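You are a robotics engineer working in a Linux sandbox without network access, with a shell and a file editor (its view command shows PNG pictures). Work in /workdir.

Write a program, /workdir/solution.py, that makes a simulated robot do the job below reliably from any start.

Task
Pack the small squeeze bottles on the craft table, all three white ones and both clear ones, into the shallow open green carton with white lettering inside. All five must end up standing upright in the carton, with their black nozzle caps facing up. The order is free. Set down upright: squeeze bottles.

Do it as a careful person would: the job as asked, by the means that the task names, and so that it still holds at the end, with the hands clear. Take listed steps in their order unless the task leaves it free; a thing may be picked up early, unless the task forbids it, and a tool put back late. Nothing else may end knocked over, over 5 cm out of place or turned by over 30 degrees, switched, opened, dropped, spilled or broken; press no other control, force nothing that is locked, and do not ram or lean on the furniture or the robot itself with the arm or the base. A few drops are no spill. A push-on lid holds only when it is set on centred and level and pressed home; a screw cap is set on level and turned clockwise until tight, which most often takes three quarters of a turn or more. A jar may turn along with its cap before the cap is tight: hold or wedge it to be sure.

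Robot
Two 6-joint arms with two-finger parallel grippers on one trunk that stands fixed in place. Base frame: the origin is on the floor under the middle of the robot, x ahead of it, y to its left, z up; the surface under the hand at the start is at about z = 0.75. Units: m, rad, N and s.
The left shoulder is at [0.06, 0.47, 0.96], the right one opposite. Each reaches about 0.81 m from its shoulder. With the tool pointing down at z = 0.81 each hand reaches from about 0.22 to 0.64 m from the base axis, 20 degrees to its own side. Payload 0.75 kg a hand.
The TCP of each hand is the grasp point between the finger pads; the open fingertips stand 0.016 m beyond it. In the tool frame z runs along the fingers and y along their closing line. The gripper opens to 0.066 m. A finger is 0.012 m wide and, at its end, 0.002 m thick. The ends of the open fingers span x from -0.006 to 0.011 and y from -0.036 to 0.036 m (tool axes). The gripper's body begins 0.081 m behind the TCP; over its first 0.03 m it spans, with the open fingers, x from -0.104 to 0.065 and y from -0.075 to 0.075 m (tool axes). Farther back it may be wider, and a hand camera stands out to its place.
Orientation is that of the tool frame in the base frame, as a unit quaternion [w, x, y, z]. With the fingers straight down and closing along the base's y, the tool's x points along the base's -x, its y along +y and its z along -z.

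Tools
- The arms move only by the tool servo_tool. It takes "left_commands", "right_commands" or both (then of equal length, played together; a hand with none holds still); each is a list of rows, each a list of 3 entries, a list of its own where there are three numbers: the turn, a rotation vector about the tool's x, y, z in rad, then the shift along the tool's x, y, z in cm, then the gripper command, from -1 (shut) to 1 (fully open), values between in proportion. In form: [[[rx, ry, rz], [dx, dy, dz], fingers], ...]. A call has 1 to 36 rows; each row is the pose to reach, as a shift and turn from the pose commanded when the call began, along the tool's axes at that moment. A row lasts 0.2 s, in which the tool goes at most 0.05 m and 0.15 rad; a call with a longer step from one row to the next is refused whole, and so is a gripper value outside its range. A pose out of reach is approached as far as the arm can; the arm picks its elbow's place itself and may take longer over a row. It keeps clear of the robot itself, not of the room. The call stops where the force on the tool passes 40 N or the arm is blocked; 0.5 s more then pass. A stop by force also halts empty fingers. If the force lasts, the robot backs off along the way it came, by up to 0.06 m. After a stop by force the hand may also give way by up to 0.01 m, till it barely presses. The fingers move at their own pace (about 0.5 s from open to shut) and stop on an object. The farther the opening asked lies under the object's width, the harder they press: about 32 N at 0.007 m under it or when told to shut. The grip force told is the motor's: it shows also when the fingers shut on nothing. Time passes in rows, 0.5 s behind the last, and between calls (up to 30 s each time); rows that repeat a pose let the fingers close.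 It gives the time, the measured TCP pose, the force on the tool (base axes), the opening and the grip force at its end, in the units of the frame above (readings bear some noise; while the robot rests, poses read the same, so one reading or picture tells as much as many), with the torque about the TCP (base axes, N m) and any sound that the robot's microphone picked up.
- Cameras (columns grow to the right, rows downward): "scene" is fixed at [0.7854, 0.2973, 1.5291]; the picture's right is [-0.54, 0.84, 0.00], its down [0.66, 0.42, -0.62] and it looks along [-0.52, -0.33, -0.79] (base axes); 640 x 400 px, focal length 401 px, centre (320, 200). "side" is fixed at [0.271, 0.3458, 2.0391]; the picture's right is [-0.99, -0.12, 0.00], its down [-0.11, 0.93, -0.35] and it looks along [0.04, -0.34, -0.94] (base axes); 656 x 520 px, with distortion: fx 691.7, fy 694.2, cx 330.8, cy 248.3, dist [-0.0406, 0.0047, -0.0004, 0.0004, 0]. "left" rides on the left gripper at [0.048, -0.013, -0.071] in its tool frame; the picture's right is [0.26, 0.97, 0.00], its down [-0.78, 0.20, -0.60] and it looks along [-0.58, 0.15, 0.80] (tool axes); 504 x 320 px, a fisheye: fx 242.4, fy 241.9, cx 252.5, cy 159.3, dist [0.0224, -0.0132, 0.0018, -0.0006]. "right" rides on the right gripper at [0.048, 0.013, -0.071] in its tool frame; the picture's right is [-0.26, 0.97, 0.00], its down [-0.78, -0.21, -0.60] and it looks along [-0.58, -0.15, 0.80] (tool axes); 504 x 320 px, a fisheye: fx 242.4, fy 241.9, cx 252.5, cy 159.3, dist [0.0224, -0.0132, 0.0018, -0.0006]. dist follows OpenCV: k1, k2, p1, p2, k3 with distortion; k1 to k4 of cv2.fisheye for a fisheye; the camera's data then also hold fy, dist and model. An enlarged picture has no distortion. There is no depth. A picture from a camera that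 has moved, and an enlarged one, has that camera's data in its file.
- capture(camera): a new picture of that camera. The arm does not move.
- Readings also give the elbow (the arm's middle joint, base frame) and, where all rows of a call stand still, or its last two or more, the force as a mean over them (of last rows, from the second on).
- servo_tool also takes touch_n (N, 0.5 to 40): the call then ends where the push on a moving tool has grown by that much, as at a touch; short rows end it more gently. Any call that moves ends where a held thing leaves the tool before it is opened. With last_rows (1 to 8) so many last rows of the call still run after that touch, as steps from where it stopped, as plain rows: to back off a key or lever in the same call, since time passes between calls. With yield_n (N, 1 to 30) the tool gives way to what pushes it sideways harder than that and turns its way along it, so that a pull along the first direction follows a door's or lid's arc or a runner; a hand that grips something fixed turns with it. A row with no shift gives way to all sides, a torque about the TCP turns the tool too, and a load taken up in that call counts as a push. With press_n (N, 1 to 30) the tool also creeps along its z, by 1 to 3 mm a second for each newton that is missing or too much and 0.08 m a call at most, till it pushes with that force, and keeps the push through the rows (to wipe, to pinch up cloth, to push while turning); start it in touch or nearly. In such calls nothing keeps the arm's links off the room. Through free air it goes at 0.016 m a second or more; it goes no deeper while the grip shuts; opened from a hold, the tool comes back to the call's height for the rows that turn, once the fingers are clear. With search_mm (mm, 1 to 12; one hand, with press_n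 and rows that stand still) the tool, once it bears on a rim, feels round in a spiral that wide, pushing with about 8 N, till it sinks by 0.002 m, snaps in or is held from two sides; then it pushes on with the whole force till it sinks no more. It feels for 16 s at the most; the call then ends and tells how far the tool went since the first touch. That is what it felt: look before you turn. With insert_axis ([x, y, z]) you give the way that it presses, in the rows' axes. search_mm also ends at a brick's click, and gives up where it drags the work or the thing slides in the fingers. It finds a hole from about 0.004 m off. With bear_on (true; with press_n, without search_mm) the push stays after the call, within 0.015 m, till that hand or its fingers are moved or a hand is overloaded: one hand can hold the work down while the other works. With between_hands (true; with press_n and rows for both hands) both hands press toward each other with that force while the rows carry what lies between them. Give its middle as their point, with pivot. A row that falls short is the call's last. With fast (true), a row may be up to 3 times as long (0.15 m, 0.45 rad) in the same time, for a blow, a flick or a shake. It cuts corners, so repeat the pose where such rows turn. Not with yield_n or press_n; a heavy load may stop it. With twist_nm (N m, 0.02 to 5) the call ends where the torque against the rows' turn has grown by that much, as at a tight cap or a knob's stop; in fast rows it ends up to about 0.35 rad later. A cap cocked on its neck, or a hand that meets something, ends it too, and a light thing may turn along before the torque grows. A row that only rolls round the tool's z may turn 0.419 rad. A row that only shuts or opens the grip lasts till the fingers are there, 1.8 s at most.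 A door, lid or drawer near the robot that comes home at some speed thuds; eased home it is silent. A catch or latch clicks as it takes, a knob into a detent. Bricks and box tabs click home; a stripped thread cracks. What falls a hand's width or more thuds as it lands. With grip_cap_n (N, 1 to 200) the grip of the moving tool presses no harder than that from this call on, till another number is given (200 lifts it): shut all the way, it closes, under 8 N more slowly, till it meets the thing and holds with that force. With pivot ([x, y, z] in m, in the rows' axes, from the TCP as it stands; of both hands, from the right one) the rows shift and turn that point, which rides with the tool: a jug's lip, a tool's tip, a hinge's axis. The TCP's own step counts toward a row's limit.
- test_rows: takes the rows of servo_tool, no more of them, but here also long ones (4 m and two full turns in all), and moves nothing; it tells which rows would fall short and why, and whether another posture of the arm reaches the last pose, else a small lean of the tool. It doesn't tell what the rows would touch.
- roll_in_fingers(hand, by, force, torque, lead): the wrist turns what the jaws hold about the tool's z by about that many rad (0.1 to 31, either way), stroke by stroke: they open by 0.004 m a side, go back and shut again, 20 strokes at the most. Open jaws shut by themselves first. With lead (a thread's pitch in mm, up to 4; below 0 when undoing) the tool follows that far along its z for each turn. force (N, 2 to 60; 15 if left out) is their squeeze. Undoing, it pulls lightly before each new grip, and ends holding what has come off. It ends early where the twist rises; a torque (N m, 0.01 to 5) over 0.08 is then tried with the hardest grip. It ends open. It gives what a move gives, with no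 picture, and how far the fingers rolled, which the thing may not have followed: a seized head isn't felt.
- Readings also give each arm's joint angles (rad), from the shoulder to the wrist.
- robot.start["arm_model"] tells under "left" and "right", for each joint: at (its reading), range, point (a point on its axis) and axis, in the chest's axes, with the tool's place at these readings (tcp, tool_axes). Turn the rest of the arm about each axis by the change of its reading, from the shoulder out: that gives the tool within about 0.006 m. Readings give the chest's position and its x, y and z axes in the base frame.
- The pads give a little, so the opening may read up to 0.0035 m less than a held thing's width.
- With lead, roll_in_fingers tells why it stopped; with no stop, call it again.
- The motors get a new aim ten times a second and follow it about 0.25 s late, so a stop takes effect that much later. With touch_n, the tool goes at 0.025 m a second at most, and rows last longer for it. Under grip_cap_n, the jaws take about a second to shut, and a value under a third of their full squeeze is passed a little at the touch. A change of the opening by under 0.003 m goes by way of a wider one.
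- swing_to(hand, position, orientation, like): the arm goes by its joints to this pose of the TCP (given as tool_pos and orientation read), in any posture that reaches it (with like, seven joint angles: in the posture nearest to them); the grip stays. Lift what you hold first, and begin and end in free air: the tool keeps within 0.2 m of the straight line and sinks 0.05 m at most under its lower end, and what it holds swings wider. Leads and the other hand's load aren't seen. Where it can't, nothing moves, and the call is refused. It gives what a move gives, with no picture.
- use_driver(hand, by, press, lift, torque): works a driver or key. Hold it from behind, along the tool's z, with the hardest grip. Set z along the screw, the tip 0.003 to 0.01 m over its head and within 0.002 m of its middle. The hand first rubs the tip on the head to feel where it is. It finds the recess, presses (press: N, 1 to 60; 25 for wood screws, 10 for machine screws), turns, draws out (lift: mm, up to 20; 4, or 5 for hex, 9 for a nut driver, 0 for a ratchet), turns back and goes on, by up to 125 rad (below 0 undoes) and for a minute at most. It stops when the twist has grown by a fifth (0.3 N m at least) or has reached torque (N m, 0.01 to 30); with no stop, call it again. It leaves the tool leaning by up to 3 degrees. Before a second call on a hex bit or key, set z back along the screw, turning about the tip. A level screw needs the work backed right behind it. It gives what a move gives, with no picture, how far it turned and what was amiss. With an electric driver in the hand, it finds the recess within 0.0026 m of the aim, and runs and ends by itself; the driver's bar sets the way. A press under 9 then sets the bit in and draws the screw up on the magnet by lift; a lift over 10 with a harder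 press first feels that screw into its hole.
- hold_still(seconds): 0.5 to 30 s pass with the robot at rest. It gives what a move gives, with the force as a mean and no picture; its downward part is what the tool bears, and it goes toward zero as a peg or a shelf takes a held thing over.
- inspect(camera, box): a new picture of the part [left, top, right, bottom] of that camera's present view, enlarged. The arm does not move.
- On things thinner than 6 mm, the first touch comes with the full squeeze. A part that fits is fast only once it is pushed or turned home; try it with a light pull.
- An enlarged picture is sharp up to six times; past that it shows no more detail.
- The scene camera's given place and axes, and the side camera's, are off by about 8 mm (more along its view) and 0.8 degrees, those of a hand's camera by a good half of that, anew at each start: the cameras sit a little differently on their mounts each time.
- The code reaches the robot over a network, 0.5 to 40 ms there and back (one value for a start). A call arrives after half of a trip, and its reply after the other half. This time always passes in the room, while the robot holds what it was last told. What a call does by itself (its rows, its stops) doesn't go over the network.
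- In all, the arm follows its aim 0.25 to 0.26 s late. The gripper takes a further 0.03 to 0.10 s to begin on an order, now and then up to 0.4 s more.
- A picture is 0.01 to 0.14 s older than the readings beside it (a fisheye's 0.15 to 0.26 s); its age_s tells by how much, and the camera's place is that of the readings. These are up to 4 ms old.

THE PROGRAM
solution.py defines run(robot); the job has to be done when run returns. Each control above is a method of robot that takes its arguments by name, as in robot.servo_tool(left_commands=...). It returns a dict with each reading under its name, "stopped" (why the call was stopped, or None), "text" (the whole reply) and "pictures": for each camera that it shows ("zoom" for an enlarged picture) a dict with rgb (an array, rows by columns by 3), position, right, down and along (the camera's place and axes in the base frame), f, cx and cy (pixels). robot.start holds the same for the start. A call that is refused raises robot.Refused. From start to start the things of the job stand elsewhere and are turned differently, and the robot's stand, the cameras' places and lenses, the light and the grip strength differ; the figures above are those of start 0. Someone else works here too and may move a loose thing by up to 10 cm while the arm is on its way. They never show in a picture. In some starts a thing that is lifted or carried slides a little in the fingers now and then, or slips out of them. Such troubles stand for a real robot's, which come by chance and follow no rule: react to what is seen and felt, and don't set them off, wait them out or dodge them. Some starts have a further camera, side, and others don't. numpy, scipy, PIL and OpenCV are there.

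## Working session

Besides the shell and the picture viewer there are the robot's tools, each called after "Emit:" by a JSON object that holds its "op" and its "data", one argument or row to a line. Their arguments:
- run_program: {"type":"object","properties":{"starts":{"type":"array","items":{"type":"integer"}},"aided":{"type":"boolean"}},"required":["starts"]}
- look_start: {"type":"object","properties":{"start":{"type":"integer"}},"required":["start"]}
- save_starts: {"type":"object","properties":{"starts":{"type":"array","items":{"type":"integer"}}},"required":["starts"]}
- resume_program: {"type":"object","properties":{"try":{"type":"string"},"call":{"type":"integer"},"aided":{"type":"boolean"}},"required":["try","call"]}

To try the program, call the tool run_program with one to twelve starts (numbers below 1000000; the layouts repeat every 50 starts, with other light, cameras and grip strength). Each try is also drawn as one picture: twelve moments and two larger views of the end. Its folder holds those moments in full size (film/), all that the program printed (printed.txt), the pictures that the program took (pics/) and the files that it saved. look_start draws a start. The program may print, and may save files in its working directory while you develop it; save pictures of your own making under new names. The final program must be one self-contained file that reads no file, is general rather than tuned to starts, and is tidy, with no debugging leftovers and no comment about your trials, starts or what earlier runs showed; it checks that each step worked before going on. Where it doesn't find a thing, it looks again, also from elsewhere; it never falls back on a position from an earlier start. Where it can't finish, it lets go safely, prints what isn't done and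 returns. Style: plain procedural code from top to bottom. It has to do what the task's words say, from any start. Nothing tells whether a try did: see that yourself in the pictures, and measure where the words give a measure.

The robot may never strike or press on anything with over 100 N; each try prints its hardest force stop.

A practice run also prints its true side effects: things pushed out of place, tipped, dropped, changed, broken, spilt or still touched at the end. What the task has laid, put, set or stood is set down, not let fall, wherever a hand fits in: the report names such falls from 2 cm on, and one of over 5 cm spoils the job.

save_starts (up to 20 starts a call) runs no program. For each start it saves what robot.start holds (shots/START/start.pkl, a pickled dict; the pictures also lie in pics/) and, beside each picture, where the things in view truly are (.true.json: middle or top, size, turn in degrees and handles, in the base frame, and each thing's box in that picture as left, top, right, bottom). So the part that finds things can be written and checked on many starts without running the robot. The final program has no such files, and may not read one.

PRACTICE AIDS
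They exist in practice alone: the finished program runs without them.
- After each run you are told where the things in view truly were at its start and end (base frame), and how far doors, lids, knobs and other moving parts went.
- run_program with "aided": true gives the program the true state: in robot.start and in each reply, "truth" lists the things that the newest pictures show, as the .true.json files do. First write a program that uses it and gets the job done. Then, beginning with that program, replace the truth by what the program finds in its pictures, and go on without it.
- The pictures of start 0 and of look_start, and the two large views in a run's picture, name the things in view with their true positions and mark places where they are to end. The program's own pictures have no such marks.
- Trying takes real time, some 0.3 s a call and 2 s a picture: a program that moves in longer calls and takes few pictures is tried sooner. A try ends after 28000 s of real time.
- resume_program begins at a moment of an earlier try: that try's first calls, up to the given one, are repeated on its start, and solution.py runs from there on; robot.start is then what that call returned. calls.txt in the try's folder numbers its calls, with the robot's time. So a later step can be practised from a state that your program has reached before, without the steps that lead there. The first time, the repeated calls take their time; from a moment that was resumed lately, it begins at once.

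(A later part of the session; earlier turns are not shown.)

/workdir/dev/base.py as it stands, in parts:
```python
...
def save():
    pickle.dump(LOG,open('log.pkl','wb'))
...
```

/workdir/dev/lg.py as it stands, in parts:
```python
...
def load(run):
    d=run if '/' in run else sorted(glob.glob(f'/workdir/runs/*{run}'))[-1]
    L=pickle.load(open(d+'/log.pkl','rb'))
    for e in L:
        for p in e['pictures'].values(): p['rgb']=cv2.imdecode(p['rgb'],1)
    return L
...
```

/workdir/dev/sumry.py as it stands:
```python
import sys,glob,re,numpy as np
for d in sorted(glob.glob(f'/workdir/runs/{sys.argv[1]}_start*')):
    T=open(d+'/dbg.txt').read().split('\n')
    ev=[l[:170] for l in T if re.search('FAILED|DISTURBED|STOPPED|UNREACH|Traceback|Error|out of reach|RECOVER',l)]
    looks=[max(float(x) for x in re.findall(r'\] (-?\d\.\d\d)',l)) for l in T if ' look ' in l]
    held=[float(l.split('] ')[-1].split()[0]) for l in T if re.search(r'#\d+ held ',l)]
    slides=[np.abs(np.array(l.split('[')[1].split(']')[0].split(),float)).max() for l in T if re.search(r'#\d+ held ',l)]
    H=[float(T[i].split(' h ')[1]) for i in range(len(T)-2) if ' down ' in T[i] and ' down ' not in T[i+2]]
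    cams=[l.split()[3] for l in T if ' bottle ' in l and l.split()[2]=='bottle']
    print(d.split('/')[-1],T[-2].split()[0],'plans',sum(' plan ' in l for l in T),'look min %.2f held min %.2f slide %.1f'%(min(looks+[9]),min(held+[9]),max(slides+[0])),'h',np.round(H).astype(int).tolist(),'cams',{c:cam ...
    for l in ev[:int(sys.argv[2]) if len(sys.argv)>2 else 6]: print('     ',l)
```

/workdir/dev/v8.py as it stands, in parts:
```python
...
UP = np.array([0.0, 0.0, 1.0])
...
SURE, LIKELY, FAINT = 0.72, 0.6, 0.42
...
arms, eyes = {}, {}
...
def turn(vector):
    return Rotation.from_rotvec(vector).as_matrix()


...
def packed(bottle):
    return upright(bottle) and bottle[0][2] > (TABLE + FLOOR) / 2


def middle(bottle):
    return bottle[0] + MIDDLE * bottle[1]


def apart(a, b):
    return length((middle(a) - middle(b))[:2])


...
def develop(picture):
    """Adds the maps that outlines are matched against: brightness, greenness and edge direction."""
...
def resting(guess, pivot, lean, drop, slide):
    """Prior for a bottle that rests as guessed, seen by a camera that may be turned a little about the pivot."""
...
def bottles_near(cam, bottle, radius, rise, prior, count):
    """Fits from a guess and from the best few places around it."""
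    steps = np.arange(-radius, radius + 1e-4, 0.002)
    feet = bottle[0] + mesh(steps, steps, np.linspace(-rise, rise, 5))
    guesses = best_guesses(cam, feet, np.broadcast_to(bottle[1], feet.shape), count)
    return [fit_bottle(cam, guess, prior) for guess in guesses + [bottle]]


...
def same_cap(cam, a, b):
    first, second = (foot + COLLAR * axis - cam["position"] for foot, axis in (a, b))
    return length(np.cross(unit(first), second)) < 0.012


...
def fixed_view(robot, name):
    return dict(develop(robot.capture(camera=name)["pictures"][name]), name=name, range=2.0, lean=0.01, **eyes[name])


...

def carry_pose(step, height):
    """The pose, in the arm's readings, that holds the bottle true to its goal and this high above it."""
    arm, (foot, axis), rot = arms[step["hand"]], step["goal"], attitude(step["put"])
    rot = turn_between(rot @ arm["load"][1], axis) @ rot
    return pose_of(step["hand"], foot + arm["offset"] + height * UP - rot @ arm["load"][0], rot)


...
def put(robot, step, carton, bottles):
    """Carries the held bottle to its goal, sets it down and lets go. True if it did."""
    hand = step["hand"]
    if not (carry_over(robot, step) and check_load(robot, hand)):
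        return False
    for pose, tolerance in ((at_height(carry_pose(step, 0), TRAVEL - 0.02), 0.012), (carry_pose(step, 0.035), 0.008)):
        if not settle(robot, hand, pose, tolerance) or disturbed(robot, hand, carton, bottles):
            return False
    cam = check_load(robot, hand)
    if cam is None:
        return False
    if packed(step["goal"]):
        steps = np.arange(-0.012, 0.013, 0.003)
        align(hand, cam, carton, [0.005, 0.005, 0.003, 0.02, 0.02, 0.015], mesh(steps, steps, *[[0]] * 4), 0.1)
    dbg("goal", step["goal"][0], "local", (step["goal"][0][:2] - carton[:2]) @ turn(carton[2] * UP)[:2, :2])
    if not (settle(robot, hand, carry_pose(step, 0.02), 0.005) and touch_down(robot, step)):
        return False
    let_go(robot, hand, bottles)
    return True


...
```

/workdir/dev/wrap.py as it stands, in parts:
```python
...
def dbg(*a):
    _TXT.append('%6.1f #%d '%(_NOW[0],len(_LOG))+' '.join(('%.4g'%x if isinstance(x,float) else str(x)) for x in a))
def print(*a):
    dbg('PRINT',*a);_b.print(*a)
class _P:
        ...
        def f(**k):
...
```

```bash
cd /workdir && cat > t58.py <<'E'
import sys,glob,re,pickle,os
import numpy as np
out=[]
for d in sorted(glob.glob('runs/0*_start*')):
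    if int(d[5:8])<10 or not os.path.exists(d+'/log.pkl'): continue
    L=pickle.load(open(d+'/log.pkl','rb'))
    if not L[0].get('truth'): continue
    T=open(d+'/dbg.txt').read().split('\n');carton=None
    for k,l in enumerate(T):
        m=re.search(r'carton scene \[(.*?)\]',l)
        if m: carton=np.array(m[1].split(),float)
        m=re.search(r'#(\d+) goal \[(.*?)\] local \[(.*?)\]',l)
        if not m: continue
        i=int(m[1]);g=np.array(m[2].split(),float);loc=np.array(m[3].split(),float)
        if g[2]<0.77: continue
        al=re.search(r'align (\w+) \[(.*?)\] \[(.*?)\] (\S+) offset \[(.*?)\]',T[k-1])
        tr=L[i-1].get('truth')
        if not tr or not al: continue
        c=[t for t in tr if 'carton' in t['name']]
        H=[t for t in tr if 'squeeze' in t['name'] and 'centre' in t and t['centre'][2]>0.83]
        if not c or not H: continue
        pics={}
        for e in L[i-6:i]: pics.update(e['pictures'])
        out.append(dict(run=d[5:],i=i,hand=al[1],shift=np.array(al[2].split(),float)/1e3,score=float(al[4]),offset=np.array(al[5].split(),float)/1e3,carton=carton,goal=g,local=loc,tc=c[0],tb=H[0],pics=pics,
            read={k:v for k,v in L[i-2].items() if k.startswith(al[1])},start=L[0]['pictures'][al[1]],start_read={k:v for k,v in L[0].items() if k.startswith(al[1])},truth=tr))
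    del L
pickle.dump(out,open('hoverset.pkl','wb'));print(len(out))
E
python t58.py; cat > t59.py <<'E'
import sys,pickle,types,time,cv2
import numpy as np
np.set_printoptions(precision=1,suppress=True,linewidth=220)
V=types.ModuleType('v');exec(open('dev/v8.py').read(),V.__dict__)
S=pickle.load(open('hoverset.pkl','rb'))[int(sys.argv[1])::2];out=[]
for s in S:
    if 'scene' not in s['pics']: continue
    p=dict(s['pics']['scene']);p['rgb']=cv2.imdecode(p['rgb'],1)
    cam=dict(V.develop(p),range=2,lean=0.01)
    c=s['carton'];guess=(s['goal']+0.035*V.UP,V.UP)
    t=time.time()
    F=V.bottles_near(cam,guess,0.024,0.002,V.resting(guess,guess[0],0.02,0.002,0.02),2)
    b,sc=max(F,key=lambda f:f[1])
    yaw=np.radians(s['tc']['yaw']);yaw+=np.pi*np.round((c[2]-yaw)/np.pi)
    tl=(np.array(s['tb']['centre'])-s['tc']['centre'])[:2]@V.turn(yaw*V.UP)[:2,:2]
    sl=(V.middle(b)[:2]-c[:2])@V.turn(c[2]*V.UP)[:2,:2]
    out.append((s['run'],s['i'],float(sc),1e3*(tl-s['local']),1e3*(sl-s['local']),1e3*(s['tb']['centre'][2]-0.853),s['score'],1e3*(s['shift'][:2]@V.turn(c[2]*V.UP)[:2,:2]),time.time()-t))
pickle.dump(out,open(f'o{sys.argv[1]}.pkl','wb'))
E
(python t59.py 0 &) ; python t59.py 1; sleep 8; python - <<'E'
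import pickle,numpy as np
np.set_printoptions(precision=1,suppress=True,linewidth=220)
O=pickle.load(open('/workdir/o0.pkl','rb'))+pickle.load(open('/workdir/o1.pkl','rb'))
sc=np.array([o[2] for o in O]);e0=np.array([np.linalg.norm(o[3]) for o in O]);e1=np.array([np.linalg.norm(o[3]-o[4]) for o in O]);e2=np.array([np.linalg.norm(o[3]+o[7]) for o in O])
print(len(O),'time',np.mean([o[8] for o in O]),'height',np.percentile([o[5] for o in O],[1,10,50,90,99]))
print('before',np.percentile(e0,[50,75,90,95,99]),'after hand',np.percentile(e2,[50,75,90,95,99]))
for a,b in ((0,.4),(.4,.5),(.5,.55),(.55,.6),(.6,.7),(.7,1)):
    m=(sc>=a)&(sc<b);print(a,b,m.sum(),np.percentile(e1[m],[50,75,90,100]) if m.any() else '')
for k in np.argsort(-e2)[:16]: print(O[k][:2],'score %.2f'%O[k][2],'true',O[k][3],'seen',O[k][4],'hand %.2f'%O[k][6],-O[k][7])
E
```

```text
Traceback (most recent call last):
  File "/workdir/t58.py", line 25, in <module>
    read={k:v for k,v in L[i-2].items() if k.startswith(al[1])},start=L[0]['pictures'][al[1]],start_read={k:v for k,v in L[0].items() if k.startswith(al[1])},truth=tr))
                                                                      ~~~~~~~~~~~~~~~~^^^^^^^
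KeyError: 'left'
Traceback (most recent call last):
  File "/workdir/t59.py", line 5, in <module>
    S=pickle.load(open('hoverset.pkl','rb'))[int(sys.argv[1])::2];out=[]
                  ~~~~^^^^^^^^^^^^^^^^^^^^^
FileNotFoundError: [Errno 2] No such file or directory: 'hoverset.pkl'
Traceback (most recent call last):
  File "/workdir/t59.py", line 5, in <module>
    S=pickle.load(open('hoverset.pkl','rb'))[int(sys.argv[1])::2];out=[]
                  ~~~~^^^^^^^^^^^^^^^^^^^^^
FileNotFoundError: [Errno 2] No such file or directory: 'hoverset.pkl'
Traceback (most recent call last):
  File "<stdin>", line 4, in <module>
ValueError: setting an array element with a sequence. The requested array has an inhomogeneous shape after 2 dimensions. The detected shape was (72, 3) + inhomogeneous part.
```

```bash
cd /workdir && sed -i "s/^    if not L\[0\].get('truth'): continue/    if not L[0].get('truth') or 'left' not in L[0]['pictures'] or 'right' not in L[0]['pictures']: continue/" t58.py && python t58.py && cat > t60.py <<'E'
import pickle,numpy as np
np.set_printoptions(precision=1,suppress=True,linewidth=220)
O=pickle.load(open('/workdir/o0.pkl','rb'))+pickle.load(open('/workdir/o1.pkl','rb'))
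sc=np.array([o[2] for o in O]);e0=np.array([np.linalg.norm(o[3]) for o in O]);e1=np.array([np.linalg.norm(o[3]-o[4]) for o in O]);e2=np.array([np.linalg.norm(o[3]+o[7]) for o in O])
print(len(O),'time',np.mean([o[8] for o in O]),'height',np.percentile([o[5] for o in O],[1,10,50,90,99]))
print('before',np.percentile(e0,[50,75,90,95,99]),'after hand',np.percentile(e2,[50,75,90,95,99]))
for a,b in ((0,.4),(.4,.5),(.5,.55),(.55,.6),(.6,.7),(.7,1)):
    m=(sc>=a)&(sc<b);print(a,b,m.sum(),np.percentile(e1[m],[50,75,90,100]) if m.any() else '')
for k in np.argsort(-e2)[:16]: print(O[k][:2],'score %.2f'%O[k][2],'true',O[k][3],'seen',O[k][4],'hand %.2f'%O[k][6],-O[k][7])
E
(python t59.py 0 &) ; python t59.py 1; sleep 8; python t60.py
```

```text
234
234 time 0.1585500922977415 height [-13.   -7.   -0.5   3.    6.3]
before [ 4.2  7.  10.6 13.1 20.1] after hand [ 3.8  6.6  9.5 12.2 16.1]
0 0.4 74 [10.7 27.  34.  50.2]
0.4 0.5 38 [ 3.8 15.9 33.7 35. ]
0.5 0.55 24 [ 4.   9.  11.2 39. ]
0.55 0.6 9 [ 3.4  4.9  7.7 12.7]
0.6 0.7 28 [3.2 4.8 6.8 8. ]
0.7 1 61 [ 3.1  5.2  7.6 13.7]
('012_start209', 358) score 0.37 true [ 45.8 -20.4] seen [13.  17.7] hand 0.17 [ 0.  -8.6]
('027_start30', 105) score 0.79 true [-18.1  -8.8] seen [-17.5  -7.9] hand 0.18 [0.3 4. ]
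('017_start556', 499) score 0.85 true [21.1 -3. ] seen [26.4  1.3] hand 0.14 [ 4. -2.]
('012_start206', 120) score 0.25 true [10.7 -4.5] seen [8.8 0.4] hand 0.15 [-2.2  1.2]
('012_start206', 161) score 0.51 true [ 12.2 -11.1] seen [-26.5  -5.4] hand 0.11 [5.6 0.9]
('010_start152', 220) score 0.22 true [-12.4   8.5] seen [-6.6  9.6] hand 0.26 [-5.4 -3.2]
('014_start519', 96) score 0.51 true [-13.6   7.6] seen [-5.  -0.6] hand 0.27 [-10.2  -5.6]
('018_start500', 185) score 0.20 true [ 3.6 -3.2] seen [15.2 21.5] hand 0.20 [-6.7  4.3]
('012_start201', 372) score 0.31 true [12.2 -0.1] seen [3.9 1.2] hand 0.16 [-0.4 -2.2]
('014_start500', 180) score 0.38 true [ 4.7 -2.3] seen [15.5 15.4] hand 0.21 [-6.3  3.9]
('016_start500', 172) score 0.21 true [ 4.4 -5.3] seen [13.5 21.6] hand 0.20 [-5.5  2.4]
('017_start550', 263) score 0.73 true [-4.  -9.6] seen [ -0.7 -16.4] hand 0.26 [-9.6  1.4]
('016_start516', 90) score 0.46 true [-11.5  -3.7] seen [-10.9  -6.1] hand 0.19 [0.1 0.3]
('012_start211', 168) score 0.87 true [ 0.3 -9.4] seen [-6.5 -7.8] hand 0.13 [-1.6  2.1]
('010_start155', 101) score 0.51 true [ 1.4 -0.2] seen [ 1.5 -5.7] hand 0.36 [-2.  10.8]
('012_start206', 53) score 0.56 true [ 5.7 -0.4] seen [ 9.3 -0.8] hand 0.23 [-5.2 -1.4]
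```

```bash
cd /workdir && cat > t61.py <<'E'
import pickle,cv2,numpy as np
from PIL import Image
S=pickle.load(open('hoverset.pkl','rb'))
want=[('027_start30',105),('017_start556',499),('012_start206',120),('012_start206',161),('010_start152',220),('018_start500',185)]
ims=[cv2.imdecode(s['pics'][s['hand']]['rgb'],1) for w in want for s in S if (s['run'],s['i'])==w]
ims=[cv2.resize(i,(504,320)) for i in ims]
Image.fromarray(np.vstack([np.hstack(ims[:3]),np.hstack(ims[3:])])).save('m.png')
E
python t61.py
```

```text
(no output)
```

View /workdir/m.png

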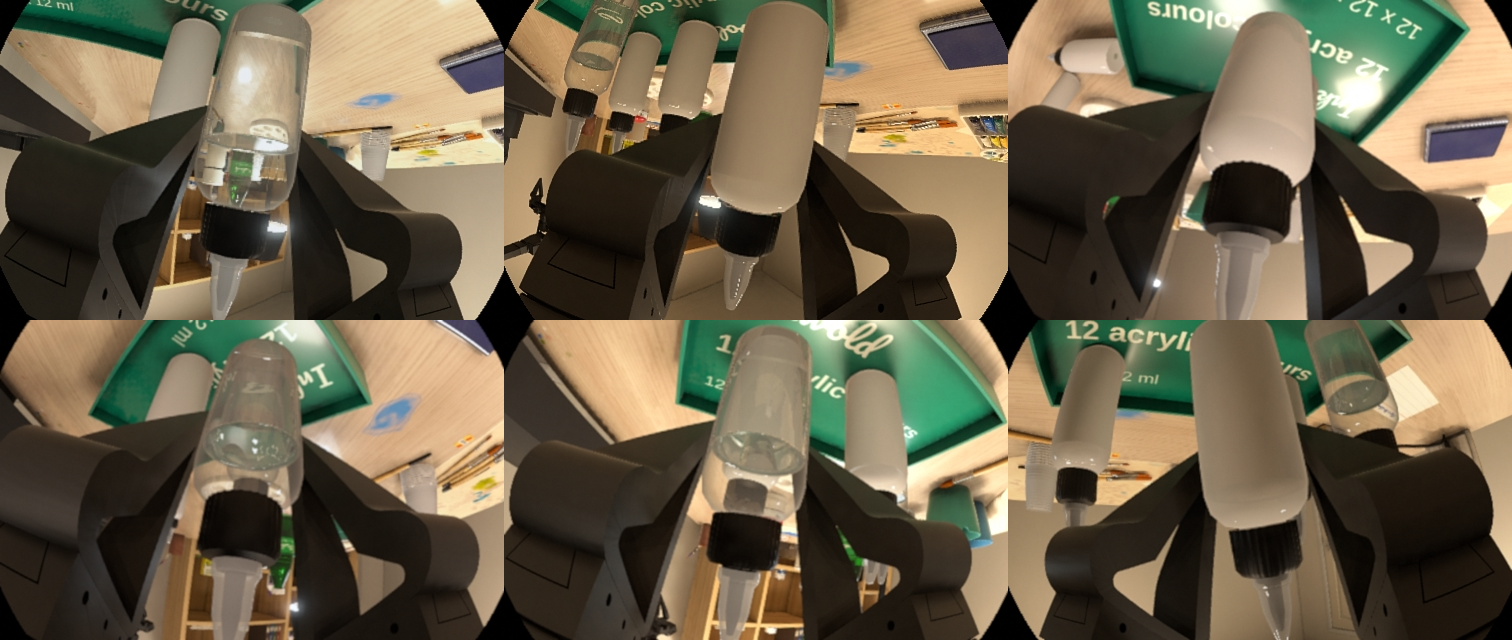

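```bash
cd /workdir && cat > t62.py <<'E'
import pickle,numpy as np,re
np.set_printoptions(precision=1,suppress=True,linewidth=220)
O={(o[0],o[1]):o for o in pickle.load(open('/workdir/o0.pkl','rb'))+pickle.load(open('/workdir/o1.pkl','rb'))}
S=pickle.load(open('hoverset.pkl','rb'));R=[]
for s in S:
    T=open('runs/'+s['run']+'/dbg.txt').read().split('\n')
    k=[j for j,l in enumerate(T) if '#%d goal '%s['i'] in l][0]
    p=[j for j in range(k) if ' plan ' in T[j]][-1]
    looks=[l for l in T[p:k] if ' look ' in l]
    if len(looks)<4: continue
    take,put=[np.array(x.split(),float) for x in re.findall(r'\[(.*?)\]',T[p])]
    tcp=np.array(re.search(r'tcp \[(.*?)\]',looks[-1])[1].split(),float)
    dev=1e3*(tcp-take[:3]-(s['offset']-s['shift']))
    o=O[(s['run'],s['i'])];c,sn=np.cos(s['carton'][2]),np.sin(s['carton'][2]);Rm=np.array([[c,-sn],[sn,c]])
    R.append((*dev[:2],*(-Rm@o[3]),abs(take[3]-put[3]),put[5],o[2],*(-Rm@o[4]),*(1e3*s['shift'][:2])))
R=np.array(R);R=R[np.linalg.norm(R[:,2:4],axis=1)<40];dev,need,dh,tilt,sc,seen,hand=R[:,:2],R[:,2:4],R[:,4],R[:,5],R[:,6],R[:,7:9],R[:,9:11]
P=lambda e:np.percentile(np.linalg.norm(e,axis=1),[50,75,90,95,100])
for name,m in (('all',dh<9),('dh<.5',dh<0.5),('dh>.5',dh>0.5),('tilt>.55',tilt>0.55),('tilt<.55',tilt<0.55)):
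    print(name,m.sum(),*[f'{k}:{P((need-k*dev)[m])}' for k in (0,0.25,0.5)],'hand',P((need-hand)[m]),'seen>.6: %.2f'%(sc[m]>0.6).mean())
m=sc>0.6;n=np.linalg.norm(seen,axis=1)[:,None]
print('none',P(need[m]),'hand',P((need-hand)[m]))
for k in (0.5,0.7,1): print(k,P((need-k*seen)[m]))
for d in (2,4,6): print('dead',d,P((need-np.maximum(1-d/n,0)*seen)[m]))
E
python t62.py
```

```text
all 229 0:[ 4.2  7.  10.6 12.2 21.3] 0.25:[ 4.   6.3  9.2 11.3 16.9] 0.5:[ 4.7  7.3 10.  11.2 15.2] hand [ 3.7  6.6  9.4 12.  22.3] seen>.6: 0.38
dh<.5 76 0:[ 3.8  6.5  9.2 11.1 21.3] 0.25:[ 3.5  4.6  7.   9.4 16.9] 0.5:[ 3.3  4.8  6.7  9.4 13.1] hand [ 3.   4.5  6.2  8.4 22.3] seen>.6: 0.37
dh>.5 153 0:[ 4.7  7.6 11.1 13.3 18.7] 0.25:[ 4.4  7.  10.  11.5 15.6] 0.5:[ 5.5  8.3 10.7 11.7 15.2] hand [ 4.4  7.3  9.9 12.4 14.1] seen>.6: 0.39
tilt>.55 112 0:[ 5.2  7.8 11.3 15.2 21.3] 0.25:[ 4.4  6.8 10.  11.8 16.9] 0.5:[ 5.5  8.3 10.8 11.4 13.4] hand [ 4.7  7.9 10.8 12.7 22.3] seen>.6: 0.44
tilt<.55 117 0:[ 3.6  6.7 10.  11.3 20. ] 0.25:[ 3.6  6.1  8.5 10.9 15.6] 0.5:[ 3.9  5.8  9.  10.3 15.2] hand [ 3.3  5.   7.3  8.5 14.1] seen>.6: 0.33
none [ 5.2  7.2  9.9 12.  21.3] hand [ 3.8  6.5  9.4 10.2 22.3]
0.5 [ 3.2  4.7  6.6  7.8 10.5]
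0.7 [3.  4.3 6.1 7.1 9.8]
1 [ 3.1  5.1  7.2  8.  13.7]
dead 2 [ 3.2  4.5  6.1  6.5 11.9]
dead 4 [ 3.8  5.2  5.9  6.7 10.2]
dead 6 [ 4.2  5.8  7.2  7.5 10.6]
```

```bash
cd /workdir && cp dev/v8.py dev/v9.py && python - <<'E'
s=open('dev/v9.py').read()
s=s.replace('''def carry_pose(step, height):
''','''def spot_load(robot, hand, bottles):
    """Corrects an arm's offset by where a fixed camera sees the upright bottle in its hand, if one can."""
    arm = arms[hand]
    held = arm["pos"] - arm["offset"] + arm["rot"] @ arm["skew"] @ arm["load"][0], UP
    for name in eyes:
        cam = fixed_view(robot, name)
        fits = bottles_near(cam, held, 0.024, 0.002, resting(held, held[0], 0.02, 0.002, 0.02), 2)
        seen, score = max(fits, key=lambda fit: fit[1])
        dbg("spot", name, np.round(1000 * (middle(held) - middle(seen)), 1), score)
        if score > LIKELY and apart(seen, held) < 0.035 and not any(same_cap(cam, seen, other) for other in bottles):
            arm["offset"] = arm["offset"] + 0.7 * (middle(held) - middle(seen)) * [1, 1, 0]
            return


def carry_pose(step, height):
''')
s=s.replace('''    if packed(step["goal"]):
        steps = np.arange(-0.012''','''    if packed(step["goal"]):
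        spot_load(robot, hand, bottles)
        steps = np.arange(-0.012''')
open('dev/v9.py','w').write(s)
E
diff dev/v8.py dev/v9.py; cat dev/v9.py dev/wrap.py > solution.py
```

```text
1134a1135,1148
> def spot_load(robot, hand, bottles):
>     """Corrects an arm's offset by where a fixed camera sees the upright bottle in its hand, if one can."""
>     arm = arms[hand]
>     held = arm["pos"] - arm["offset"] + arm["rot"] @ arm["skew"] @ arm["load"][0], UP
>     for name in eyes:
>         cam = fixed_view(robot, name)
>         fits = bottles_near(cam, held, 0.024, 0.002, resting(held, held[0], 0.02, 0.002, 0.02), 2)
>         seen, score = max(fits, key=lambda fit: fit[1])
>         dbg("spot", name, np.round(1000 * (middle(held) - middle(seen)), 1), score)
>         if score > LIKELY and apart(seen, held) < 0.035 and not any(same_cap(cam, seen, other) for other in bottles):
>             arm["offset"] = arm["offset"] + 0.7 * (middle(held) - middle(seen)) * [1, 1, 0]
>             return
> 
> 
1192a1207
>         spot_load(robot, hand, bottles)
```

Emit:
{"op": "run_program", "data": {
  "starts": [30,556,206,71,73,76,78,82],
  "aided": true
}}

```text
start 30: the program ran to its end; ended at 376 s after 275 calls; force stops 0; side effects: none; picture: runs/028_start30/film.png
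truly, at the start (base frame, m): white squeeze bottle middle [0.429, -0.22, 0.794], turned -32.0 degrees; green paint carton middle [0.39, 0.17, 0.768], turned -10.0 degrees; clear squeeze bottle middle [0.349, 0.336, 0.794], turned -119.0 degrees; white squeeze bottle middle [0.23, -0.082, 0.794], turned 121.0 degrees; white squeeze bottle middle [0.438, 0.374, 0.794], turned 96.0 degrees; clear squeeze bottle middle [0.355, -0.13, 0.794], turned -170.0 degrees; nozzle cap middle [0.438, 0.374, 0.85], turned 96.0 degrees; nozzle cap middle [0.349, 0.336, 0.85], turned -119.0 degrees; nozzle cap middle [0.355, -0.13, 0.85], turned -170.0 degrees; nozzle cap middle [0.23, -0.082, 0.85], turned 121.0 degrees; work card middle [0.53, 0.37, 0.75], turned -90.0 degrees; nozzle cap middle [0.429, -0.22, 0.85], turned -32.0 degrees; rubber stamp middle [0.64, 0.35, 0.786], turned -90.0 degrees; hair dryer cord middle [0.604, 0.49, 0.769]; hair dryer plug middle [0.525, 0.6, 0.802], turned 0.0 degrees; blue ink pad middle [0.682, 0.245, 0.756], turned -90.0 degrees
truly, at the end (base frame, m): white squeeze bottle middle [0.317, 0.144, 0.818], turned 78.0 degrees; green paint carton middle [0.393, 0.168, 0.768], turned -10.0 degrees; clear squeeze bottle middle [0.4, 0.203, 0.818], turned 145.0 degrees; white squeeze bottle middle [0.46, 0.125, 0.818], turned -149.0 degrees; white squeeze bottle middle [0.341, 0.21, 0.818], turned 44.0 degrees; clear squeeze bottle middle [0.48, 0.194, 0.818], turned 177.0 degrees; used round brush middle [0.259, -1.001, 0.841], turned -180.0 degrees; used filbert brush middle [0.262, -1.019, 0.836], turned 180.0 degrees; hair dryer plug middle [0.525, 0.6, 0.802], turned 0.0 degrees; brown brush pot middle [0.28, -1.01, 0.802], turned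 180.0 degrees; stoneware jar middle [0.505, -0.52, 0.802], turned 180.0 degrees
truly, parts that move: dryer switch slides from 0 (shut) to 12 (open) mm: -0 at the start, -0 to -0 on the way, -0 at the end; dial turns from 0 (shut) to 355 (open) degrees: 0 at the start, 0 to 0 on the way, 0 at the end
All 5 bottles stand upright in the carton.

start 556: the program ran to its end; ended at 312 s after 253 calls; force stops 0; side effects: none; picture: runs/028_start556/film.png
truly, at the start (base frame, m): white squeeze bottle middle [0.382, -0.237, 0.794], turned -180.0 degrees; green paint carton middle [0.45, 0.041, 0.768], turned -132.0 degrees; clear squeeze bottle middle [0.39, 0.337, 0.794], turned 134.0 degrees; white squeeze bottle middle [0.327, -0.131, 0.794], turned 3.0 degrees; white squeeze bottle middle [0.276, 0.295, 0.794], turned -150.0 degrees; clear squeeze bottle middle [0.243, -0.04, 0.794], turned 65.0 degrees; nozzle cap middle [0.39, 0.337, 0.85], turned 134.0 degrees; nozzle cap middle [0.276, 0.295, 0.85], turned -150.0 degrees; nozzle cap middle [0.243, -0.04, 0.85], turned 65.0 degrees; work card middle [0.48, 0.32, 0.75], turned -90.0 degrees; nozzle cap middle [0.327, -0.131, 0.85], turned 3.0 degrees; rubber stamp middle [0.59, 0.3, 0.786], turned -90.0 degrees; hair dryer cord middle [0.554, 0.44, 0.769]; nozzle cap middle [0.382, -0.237, 0.85], turned -180.0 degrees; hair dryer plug middle [0.475, 0.55, 0.802], turned 0.0 degrees; blue ink pad middle [0.632, 0.195, 0.756], turned -90.0 degrees
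truly, at the end (base frame, m): white squeeze bottle middle [0.434, -0.03, 0.818], turned -124.0 degrees; green paint carton middle [0.452, 0.04, 0.768], turned -132.0 degrees; clear squeeze bottle middle [0.467, 0.099, 0.818], turned 150.0 degrees; white squeeze bottle middle [0.478, 0.019, 0.818], turned 48.0 degrees; white squeeze bottle middle [0.396, -0.001, 0.818], turned 129.0 degrees; clear squeeze bottle middle [0.522, 0.075, 0.818], turned 146.0 degrees; stoneware jar middle [0.455, -0.57, 0.802], turned 180.0 degrees; hair dryer plug middle [0.475, 0.55, 0.802], turned 0.0 degrees; used round brush middle [0.209, -1.051, 0.841], turned -180.0 degrees; dial middle [0.45, -0.42, 0.798], turned to 0.0 degrees (shut 0.0, open 355.0)
truly, parts that move: dial turns from 0 (shut) to 355 (open) degrees: 0 at the start, 0 to 0 on the way, 0 at the end; dryer switch slides from 0 (shut) to 12 (open) mm: -0 at the start, -0 to -0 on the way, -0 at the end; dryer fan turns from 0 (shut) to 360 (open) degrees: -0.1 at the start, -0.1 to -0.1 on the way, -0.1 at the end
All 5 bottles stand upright in the carton.

start 206: the program ran to its end; ended at 326 s after 252 calls; force stops 0; side effects: none; picture: runs/028_start206/film.png
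truly, at the start (base frame, m): white squeeze bottle middle [0.382, -0.237, 0.794], turned -180.0 degrees; green paint carton middle [0.45, 0.041, 0.768], turned -132.0 degrees; clear squeeze bottle middle [0.39, 0.337, 0.794], turned 134.0 degrees; white squeeze bottle middle [0.327, -0.131, 0.794], turned 3.0 degrees; white squeeze bottle middle [0.276, 0.295, 0.794], turned -150.0 degrees; clear squeeze bottle middle [0.243, -0.04, 0.794], turned 65.0 degrees; nozzle cap middle [0.276, 0.295, 0.85], turned -150.0 degrees; nozzle cap middle [0.39, 0.337, 0.85], turned 134.0 degrees; nozzle cap middle [0.327, -0.131, 0.85], turned 3.0 degrees; nozzle cap middle [0.243, -0.04, 0.85], turned 65.0 degrees; nozzle cap middle [0.382, -0.237, 0.85], turned -180.0 degrees; work card middle [0.48, 0.32, 0.75], turned -90.0 degrees; rubber stamp middle [0.59, 0.3, 0.786], turned -90.0 degrees; hair dryer cord middle [0.554, 0.44, 0.769]; hair dryer plug middle [0.475, 0.55, 0.802], turned 0.0 degrees; blue ink pad middle [0.632, 0.195, 0.756], turned -90.0 degrees
truly, at the end (base frame, m): white squeeze bottle middle [0.436, -0.028, 0.818], turned -76.0 degrees; green paint carton middle [0.452, 0.04, 0.768], turned -132.0 degrees; clear squeeze bottle middle [0.478, 0.119, 0.818], turned 7.0 degrees; white squeeze bottle middle [0.384, 0.015, 0.818], turned 38.0 degrees; white squeeze bottle middle [0.439, 0.065, 0.818], turned 137.0 degrees; clear squeeze bottle middle [0.495, 0.044, 0.818], turned 163.0 degrees; stoneware jar middle [0.455, -0.57, 0.802], turned 180.0 degrees; hair dryer plug middle [0.475, 0.55, 0.802], turned 0.0 degrees; used round brush middle [0.209, -1.051, 0.841], turned -180.0 degrees; dial middle [0.45, -0.42, 0.798], turned to 0.0 degrees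 (shut 0.0, open 355.0)
truly, parts that move: dial turns from 0 (shut) to 355 (open) degrees: 0 at the start, 0 to 0 on the way, 0 at the end; dryer switch slides from 0 (shut) to 12 (open) mm: -0 at the start, -0 to -0 on the way, -0 at the end; dryer fan turns from 0 (shut) to 360 (open) degrees: -0.1 at the start, -0.1 to -0.1 on the way, -0.1 at the end
All 5 bottles stand upright in the carton.

start 71: the program ran to its end; ended at 332 s after 252 calls; force stops 0; side effects: none; picture: runs/028_start71/film.png
truly, at the start (base frame, m): white squeeze bottle middle [0.361, -0.23, 0.794], turned -69.0 degrees; green paint carton middle [0.43, 0.0, 0.768], turned -90.0 degrees; clear squeeze bottle middle [0.507, 0.175, 0.794], turned -59.0 degrees; white squeeze bottle middle [0.36, -0.298, 0.794], turned 157.0 degrees; white squeeze bottle middle [0.212, 0.267, 0.794], turned 149.0 degrees; clear squeeze bottle middle [0.321, -0.007, 0.794], turned -90.0 degrees; nozzle cap middle [0.361, -0.23, 0.85], turned -69.0 degrees; nozzle cap middle [0.321, -0.007, 0.85], turned -90.0 degrees; nozzle cap middle [0.36, -0.298, 0.85], turned 157.0 degrees; nozzle cap middle [0.507, 0.175, 0.85], turned -59.0 degrees; nozzle cap middle [0.212, 0.267, 0.85], turned 149.0 degrees; work card middle [0.48, 0.27, 0.75], turned -90.0 degrees; rubber stamp middle [0.59, 0.25, 0.786], turned -90.0 degrees; spare palette middle [0.505, -0.315, 0.756], turned 180.0 degrees; blue ink pad middle [0.632, 0.145, 0.756], turned -90.0 degrees; dial middle [0.45, -0.47, 0.798], turned to 0.0 degrees (shut 0.0, open 355.0)
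truly, at the end (base frame, m): white squeeze bottle middle [0.399, -0.068, 0.818], turned -87.0 degrees; green paint carton middle [0.431, -0.001, 0.768], turned -90.0 degrees; clear squeeze bottle middle [0.402, 0.065, 0.818], turned -46.0 degrees; white squeeze bottle middle [0.465, -0.069, 0.818], turned 115.0 degrees; white squeeze bottle middle [0.434, -0.014, 0.818], turned -105.0 degrees; clear squeeze bottle middle [0.467, 0.065, 0.818], turned -119.0 degrees; stoneware jar middle [0.455, -0.62, 0.802], turned 180.0 degrees; dial middle [0.45, -0.47, 0.798], turned to 0.0 degrees (shut 0.0, open 355.0); kitchen timer middle [0.45, -0.47, 0.767], turned -90.0 degrees
truly, parts that move: dial turns from 0 (shut) to 355 (open) degrees: 0 at the start, 0 to 0 on the way, 0 at the end; dryer fan turns from 0 (shut) to 360 (open) degrees: -0.1 at the start, -0.1 to -0.1 on the way, -0.1 at the end; dryer switch slides from 0 (shut) to 12 (open) mm: -0 at the start, -0 to -0 on the way, -0 at the end
All 5 bottles stand upright in the carton.

start 73: the program ran to its end; ended at 330 s after 257 calls; force stops 0; side effects: none; picture: runs/028_start73/film.png
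truly, at the start (base frame, m): white squeeze bottle middle [0.594, -0.19, 0.794], turned -57.0 degrees; green paint carton middle [0.568, -0.009, 0.768], turned -68.0 degrees; clear squeeze bottle middle [0.445, 0.249, 0.794], turned -126.0 degrees; white squeeze bottle middle [0.362, -0.26, 0.794], turned 40.0 degrees; white squeeze bottle middle [0.368, 0.129, 0.794], turned 87.0 degrees; clear squeeze bottle middle [0.351, -0.135, 0.794], turned -139.0 degrees; nozzle cap middle [0.368, 0.129, 0.85], turned 87.0 degrees; nozzle cap middle [0.362, -0.26, 0.85], turned 40.0 degrees; nozzle cap middle [0.351, -0.135, 0.85], turned -139.0 degrees; nozzle cap middle [0.445, 0.249, 0.85], turned -126.0 degrees; nozzle cap middle [0.594, -0.19, 0.85], turned -57.0 degrees; spare palette middle [0.655, -0.315, 0.756], turned 180.0 degrees; dial middle [0.6, -0.47, 0.798], turned to 0.0 degrees (shut 0.0, open 355.0); work card middle [0.63, 0.27, 0.75], turned -90.0 degrees; kitchen timer middle [0.6, -0.47, 0.767], turned -90.0 degrees
truly, at the end (base frame, m): white squeeze bottle middle [0.543, -0.021, 0.818], turned -7.0 degrees; green paint carton middle [0.569, -0.009, 0.768], turned -68.0 degrees; clear squeeze bottle middle [0.522, 0.042, 0.818], turned -156.0 degrees; white squeeze bottle middle [0.564, -0.084, 0.818], turned 135.0 degrees; white squeeze bottle middle [0.577, 0.071, 0.818], turned 50.0 degrees; clear squeeze bottle middle [0.624, -0.064, 0.818], turned -104.0 degrees
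truly, parts that move: dial turns from 0 (shut) to 355 (open) degrees: 0 at the start, 0 to 0 on the way, 0 at the end
All 5 bottles stand upright in the carton.

start 76: the program ran to its end; ended at 376 s after 260 calls; force stops 0; side effects: none; picture: runs/028_start76/film.png
truly, at the start (base frame, m): white squeeze bottle middle [0.434, -0.248, 0.794], turned 3.0 degrees; green paint carton middle [0.604, -0.058, 0.768], turned -78.0 degrees; clear squeeze bottle middle [0.416, 0.046, 0.794], turned 63.0 degrees; white squeeze bottle middle [0.357, -0.278, 0.794], turned -158.0 degrees; white squeeze bottle middle [0.306, 0.164, 0.794], turned -21.0 degrees; clear squeeze bottle middle [0.461, -0.079, 0.794], turned -147.0 degrees; nozzle cap middle [0.434, -0.248, 0.85], turned 3.0 degrees; nozzle cap middle [0.357, -0.278, 0.85], turned -158.0 degrees; dial middle [0.5, -0.47, 0.798], turned to 0.0 degrees (shut 0.0, open 355.0); nozzle cap middle [0.306, 0.164, 0.85], turned -21.0 degrees; nozzle cap middle [0.416, 0.046, 0.85], turned 63.0 degrees; spare palette middle [0.555, -0.315, 0.756], turned 180.0 degrees; kitchen timer middle [0.5, -0.47, 0.767], turned -90.0 degrees; bottle cap middle [0.673, -0.464, 0.945], turned 170.0 degrees; nozzle cap middle [0.461, -0.079, 0.85], turned -147.0 degrees; green soda bottle middle [0.673, -0.464, 0.849], turned 170.0 degrees
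truly, at the end (base frame, m): white squeeze bottle middle [0.579, -0.133, 0.818], turned 80.0 degrees; green paint carton middle [0.604, -0.058, 0.768], turned -78.0 degrees; clear squeeze bottle middle [0.648, -0.117, 0.818], turned 65.0 degrees; white squeeze bottle middle [0.566, -0.065, 0.818], turned -100.0 degrees; white squeeze bottle middle [0.572, -0.003, 0.818], turned 62.0 degrees; clear squeeze bottle middle [0.625, 0.018, 0.818], turned 179.0 degrees; used round brush middle [0.259, -1.101, 0.841], turned -180.0 degrees; used flat brush middle [0.255, -1.11, 0.846], turned 180.0 degrees; used filbert brush middle [0.262, -1.119, 0.836], turned 180.0 degrees; brown brush pot middle [0.28, -1.11, 0.802], turned 180.0 degrees; stoneware jar middle [0.505, -0.62, 0.802], turned 180.0 degrees; blue brush middle [0.549, -0.995, 0.753], turned 7.0 degrees
truly, parts that move: dial turns from 0 (shut) to 355 (open) degrees: 0 at the start, 0 to 0 on the way, 0 at the end; dryer switch slides from 0 (shut) to 12 (open) mm: -0 at the start, -0 to -0 on the way, -0 at the end
All 5 bottles stand upright in the carton.

start 78: the program ran to its end; ended at 352 s after 258 calls; force stops 0; side effects: none; picture: runs/028_start78/film.png
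truly, at the start (base frame, m): white squeeze bottle middle [0.595, -0.032, 0.794], turned 108.0 degrees; green paint carton middle [0.492, 0.131, 0.768], turned -104.0 degrees; clear squeeze bottle middle [0.337, 0.256, 0.794], turned -92.0 degrees; white squeeze bottle middle [0.349, -0.188, 0.794], turned -175.0 degrees; white squeeze bottle middle [0.277, 0.186, 0.794], turned 133.0 degrees; clear squeeze bottle middle [0.263, -0.072, 0.794], turned -165.0 degrees; nozzle cap middle [0.337, 0.256, 0.85], turned -92.0 degrees; nozzle cap middle [0.277, 0.186, 0.85], turned 133.0 degrees; stoneware jar middle [0.505, -0.52, 0.802], turned -180.0 degrees; work card middle [0.53, 0.37, 0.75], turned -90.0 degrees; nozzle cap middle [0.263, -0.072, 0.85], turned -165.0 degrees; mug lid middle [0.633, -0.526, 0.88], turned -180.0 degrees; small painted cloth middle [0.585, -0.762, 0.751], its own corners [[0.725, -0.705, 0.75], [0.48, -0.653, 0.751], [0.445, -0.819, 0.75], [0.69, -0.871, 0.75]], 100% lying open; rubber stamp middle [0.64, 0.35, 0.786], turned -90.0 degrees; used round brush middle [0.26, -1.001, 0.841], turned -180.0 degrees; nozzle cap middle [0.595, -0.032, 0.85], turned 108.0 degrees
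truly, at the end (base frame, m): white squeeze bottle middle [0.511, 0.058, 0.818], turned 119.0 degrees; green paint carton middle [0.492, 0.131, 0.768], turned -105.0 degrees; clear squeeze bottle middle [0.464, 0.132, 0.818], turned -33.0 degrees; white squeeze bottle middle [0.446, 0.073, 0.818], turned 119.0 degrees; white squeeze bottle middle [0.483, 0.202, 0.818], turned 78.0 degrees; clear squeeze bottle middle [0.529, 0.142, 0.818], turned -112.0 degrees; used round brush middle [0.26, -1.001, 0.841], turned -180.0 degrees; used filbert brush middle [0.262, -1.019, 0.836], turned 180.0 degrees; hair dryer plug middle [0.525, 0.6, 0.802], turned 0.0 degrees; brown brush pot middle [0.28, -1.01, 0.802], turned 180.0 degrees
truly, parts that move: dial turns from 0 (shut) to 355 (open) degrees: 0 at the start, 0 to 0 on the way, 0 at the end; dryer switch slides from 0 (shut) to 12 (open) mm: -0 at the start, -0 to -0 on the way, -0 at the end
All 5 bottles stand upright in the carton.

start 82: the program ran to its end; ended at 346 s after 248 calls; force stops 0; side effects: none; picture: runs/028_start82/film.png
truly, at the start (base frame, m): white squeeze bottle middle [0.479, -0.173, 0.794], turned 118.0 degrees; green paint carton middle [0.448, -0.013, 0.768], turned -169.0 degrees; clear squeeze bottle middle [0.461, 0.135, 0.794], turned 83.0 degrees; white squeeze bottle middle [0.275, -0.238, 0.794], turned -44.0 degrees; white squeeze bottle middle [0.388, 0.119, 0.794], turned -128.0 degrees; clear squeeze bottle middle [0.247, -0.131, 0.794], turned 72.0 degrees; nozzle cap middle [0.388, 0.119, 0.85], turned -128.0 degrees; nozzle cap middle [0.461, 0.135, 0.85], turned 83.0 degrees; nozzle cap middle [0.275, -0.238, 0.85], turned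 -44.0 degrees; nozzle cap middle [0.479, -0.173, 0.85], turned 118.0 degrees; nozzle cap middle [0.247, -0.131, 0.85], turned 72.0 degrees; spare palette middle [0.505, -0.315, 0.756], turned 180.0 degrees; work card middle [0.48, 0.27, 0.75], turned -90.0 degrees; bottle cap middle [0.623, -0.464, 0.945], turned 170.0 degrees; dial middle [0.45, -0.47, 0.798], turned to 0.0 degrees (shut 0.0, open 355.0); rubber stamp middle [0.59, 0.25, 0.786], turned -90.0 degrees
truly, at the end (base frame, m): white squeeze bottle middle [0.462, -0.043, 0.818], turned 113.0 degrees; green paint carton middle [0.449, -0.013, 0.768], turned -169.0 degrees; clear squeeze bottle middle [0.377, 0.002, 0.818], turned 69.0 degrees; white squeeze bottle middle [0.532, -0.032, 0.818], turned -105.0 degrees; white squeeze bottle middle [0.469, 0.014, 0.818], turned -174.0 degrees; clear squeeze bottle middle [0.387, -0.058, 0.818], turned 93.0 degrees; stoneware jar middle [0.455, -0.62, 0.802], turned 180.0 degrees; dial middle [0.45, -0.47, 0.798], turned to 0.0 degrees (shut 0.0, open 355.0); mug lid middle [0.583, -0.626, 0.88], turned 180.0 degrees; kitchen timer middle [0.45, -0.47, 0.767], turned -90.0 degrees
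truly, parts that move: dial turns from 0 (shut) to 355 (open) degrees: 0 at the start, 0 to 0 on the way, 0 at the end; dryer switch slides from 0 (shut) to 12 (open) mm: -0 at the start, -0 to -0 on the way, -0 at the end
All 5 bottles stand upright in the carton.
```

```bash
cd /workdir; python dev/sumry.py 028 6; sed -i 's/if int(d\[5:8\])<10 or/if int(d[5:8])<int(sys.argv[1]) or/' t57.py; python t57.py 28 | head -9; grep -h " spot \| goal " runs/028_start{30,556,206,82}/dbg.txt | cut -c1-100; cat runs/028_start30/printed.txt | tail -5
```

```text
028_start206 325.7 plans 5 look min 0.74 held min 0.71 slide 2.9 h [2, 2, -3, 0, 1] cams {'scene': 30}
028_start30 376.0 plans 6 look min 0.76 held min 0.80 slide 5.6 h [2, -1, 6, 2, 6] cams {'scene': 35}
       190.8 #135 STOPPED stopped in row 11 (left hand): the held thing left the tool; the commanded pose is now the measured one
       190.8 #135 PICK FAILED
028_start556 311.8 plans 5 look min 0.56 held min 0.81 slide 3.3 h [1, 4, 2, 1, 6] cams {'scene': 30}
028_start71 332.4 plans 5 look min 0.70 held min 0.76 slide 1.4 h [1, 2, -1, 0, 0] cams {'scene': 30}
028_start73 321.2 plans 5 look min 0.77 held min 0.72 slide 6.4 h [4, 1, 0, 1, 3] cams {'scene': 30}
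028_start76 365.1 plans 5 look min 0.71 held min 0.76 slide 4.7 h [0, 1, 3, 3, 5] cams {'scene': 30}
028_start78 342.9 plans 5 look min 0.79 held min 0.78 slide 3.0 h [0, 1, 2, 3, -5] cams {'scene': 30}
028_start82 336.0 plans 5 look min 0.75 held min 0.80 slide 3.1 h [4, 1, 1, 2, 2] cams {'scene': 30}
40 [ 5.7  8.6 12.9 15.3 17.6 18.8]
('028_start556', 240, 'left', 0.2751951, np.float64(18.84806083792889), np.float64(0.818), array([ 6.3, -1.7, -2.4]))
('028_start76', 197, 'left', 0.27268445, np.float64(15.671419485734482), np.float64(0.818), array([ 8. , -9.8,  2.6]))
('028_start30', 102, 'left', 0.17777328, np.float64(15.331848839269501), np.float64(0.818), array([ 1.2,  6.6, -4. ]))
('028_start71', 147, 'left', 0.28551123, np.float64(13.341664064126334), np.float64(0.818), array([ 9.6, -0. ,  1.6]))
('028_start206', 101, 'left', 0.14160852, np.float64(12.85938558912468), np.float64(0.818), array([ 0.1,  0.2, -3.3]))
('028_start30', 216, 'left', 0.30107287, np.float64(11.748686370673141), np.float64(0.818), array([ 8. , -2.5,  4.1]))
('028_start82', 100, 'left', 0.40030035, np.float64(10.465488615625297), np.float64(0.818), array([ 0.8, -4.6, -1.6]))
('028_start206', 56, 'left', 0.21804114, np.float64(9.470659286051626), np.float64(0.818), array([3.5, 6.9, 2.2]))
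  92.1 #57 spot scene [-8.3  7.   0.5] 0.6733
  92.1 #57 goal [0.4539 0.1322 0.774 ] local [-0.069  0.033]
 147.7 #102 spot scene [-13.4  -7.   -0.9] 0.8237
 147.7 #102 goal [0.4655 0.1968 0.774 ] local [-0.069 -0.033]
 239.4 #172 spot scene [1.  6.7 0.1] 0.7319
 239.4 #172 goal [0.3978 0.2076 0.774 ] local [ 0.    -0.033]
 295.3 #216 spot scene [1.9 1.6 0.2] 0.6772
 295.3 #216 goal [0.3303 0.2183 0.774 ] local [ 0.069 -0.033]
 357.2 #263 spot scene [1.7 3.1 0.1] 0.247
 357.2 #264 spot side [-1.1  0.4 -0.1] 0.2375
 357.2 #264 goal [0.3203 0.153  0.774 ] local [0.069 0.033]
  84.2 #56 spot scene [-6.5 -5.6  0.4] 0.5888
  84.2 #57 spot side [-1.2 15.7 -0.2] 0.2461
  84.2 #57 goal [0.5142 0.0813 0.774 ] local [ 0.069 -0.033]
 138.0 #102 spot scene [-2.8 -5.1  0.2] 0.7007
 138.0 #102 goal [0.4518 0.1067 0.774 ] local [0.046 0.033]
 188.4 #146 spot scene [-3.2  3.8 -0.1] 0.3631
 188.4 #147 spot side [-5.   2.9 -0. ] 0.716
 188.4 #147 goal [0.4707 0.0285 0.774 ] local [-0.    -0.033]
 240.6 #193 spot scene [1.3 6.8 0. ] 0.253
 240.6 #194 spot side [ 2.3  3.  -0.1] 0.655
 240.6 #194 goal [ 0.4248 -0.0229  0.774 ] local [-0.069 -0.033]
 293.6 #240 spot scene [-5.2 -5.4  0.1] 0.6901
 293.6 #240 goal [0.3755 0.0213 0.774 ] local [-0.069  0.033]
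  83.5 #55 spot scene [-5.8 -6.7  0.8] 0.5266
  83.5 #56 spot side [-2.6 -6.3 -0.1] 0.3082
  83.5 #56 goal [0.5034 0.0473 0.774 ] local [ 0.023 -0.033]
 134.9 #100 spot scene [-17.2 -22.    0. ] 0.1396
 134.9 #101 spot side [-18.6   7.7   0.4] 0.2673
 134.9 #101 goal [0.4403 0.0737 0.774 ] local [-0.     0.033]
 187.1 #144 spot scene [14.9 21.8 -0.3] 0.4995
 187.1 #145 spot side [-11.5 -11.4   0.1] 0.3865
 187.1 #145 goal [0.4868 0.1247 0.774 ] local [0.069 0.033]
 244.5 #192 spot scene [-0.3 -1.6  0.6] 0.7859
 244.5 #192 goal [0.3941 0.0225 0.774 ] local [-0.069  0.033]
 302.2 #238 spot scene [-1.2  4.1 -0.1] 0.8344
 302.2 #238 goal [ 0.443  -0.0219  0.774 ] local [-0.069 -0.033]
  83.5 #54 spot scene [-16.6   9.7   1.2] 0.6801
  83.5 #54 goal [ 0.5313 -0.0242  0.774 ] local [ 0.069 -0.033]
 141.3 #99 spot scene [-0.2 -5.   0.5] 0.2637
 141.3 #100 spot side [28.1  9.6 -0.3] 0.3319
 141.3 #100 goal [0.4743 0.0327 0.774 ] local [0.023 0.033]
 195.3 #144 spot scene [-4.8 -5.4  0.9] 0.8384
 195.3 #144 goal [ 0.4638 -0.0366  0.774 ] local [ 0.    -0.033]
 258.1 #189 spot scene [-2.  -6.8  0.5] 0.6632
 258.1 #189 goal [ 0.3961 -0.0489  0.774 ] local [-0.069 -0.033]
 318.5 #234 spot scene [-26.4 -29.1   1. ] 0.318
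 318.5 #235 spot side [ 14.2 -22.7   0.1] 0.317
 318.5 #235 goal [0.3842 0.0156 0.774 ] local [-0.069  0.033]
All 5 bottles stand upright in the carton.
```

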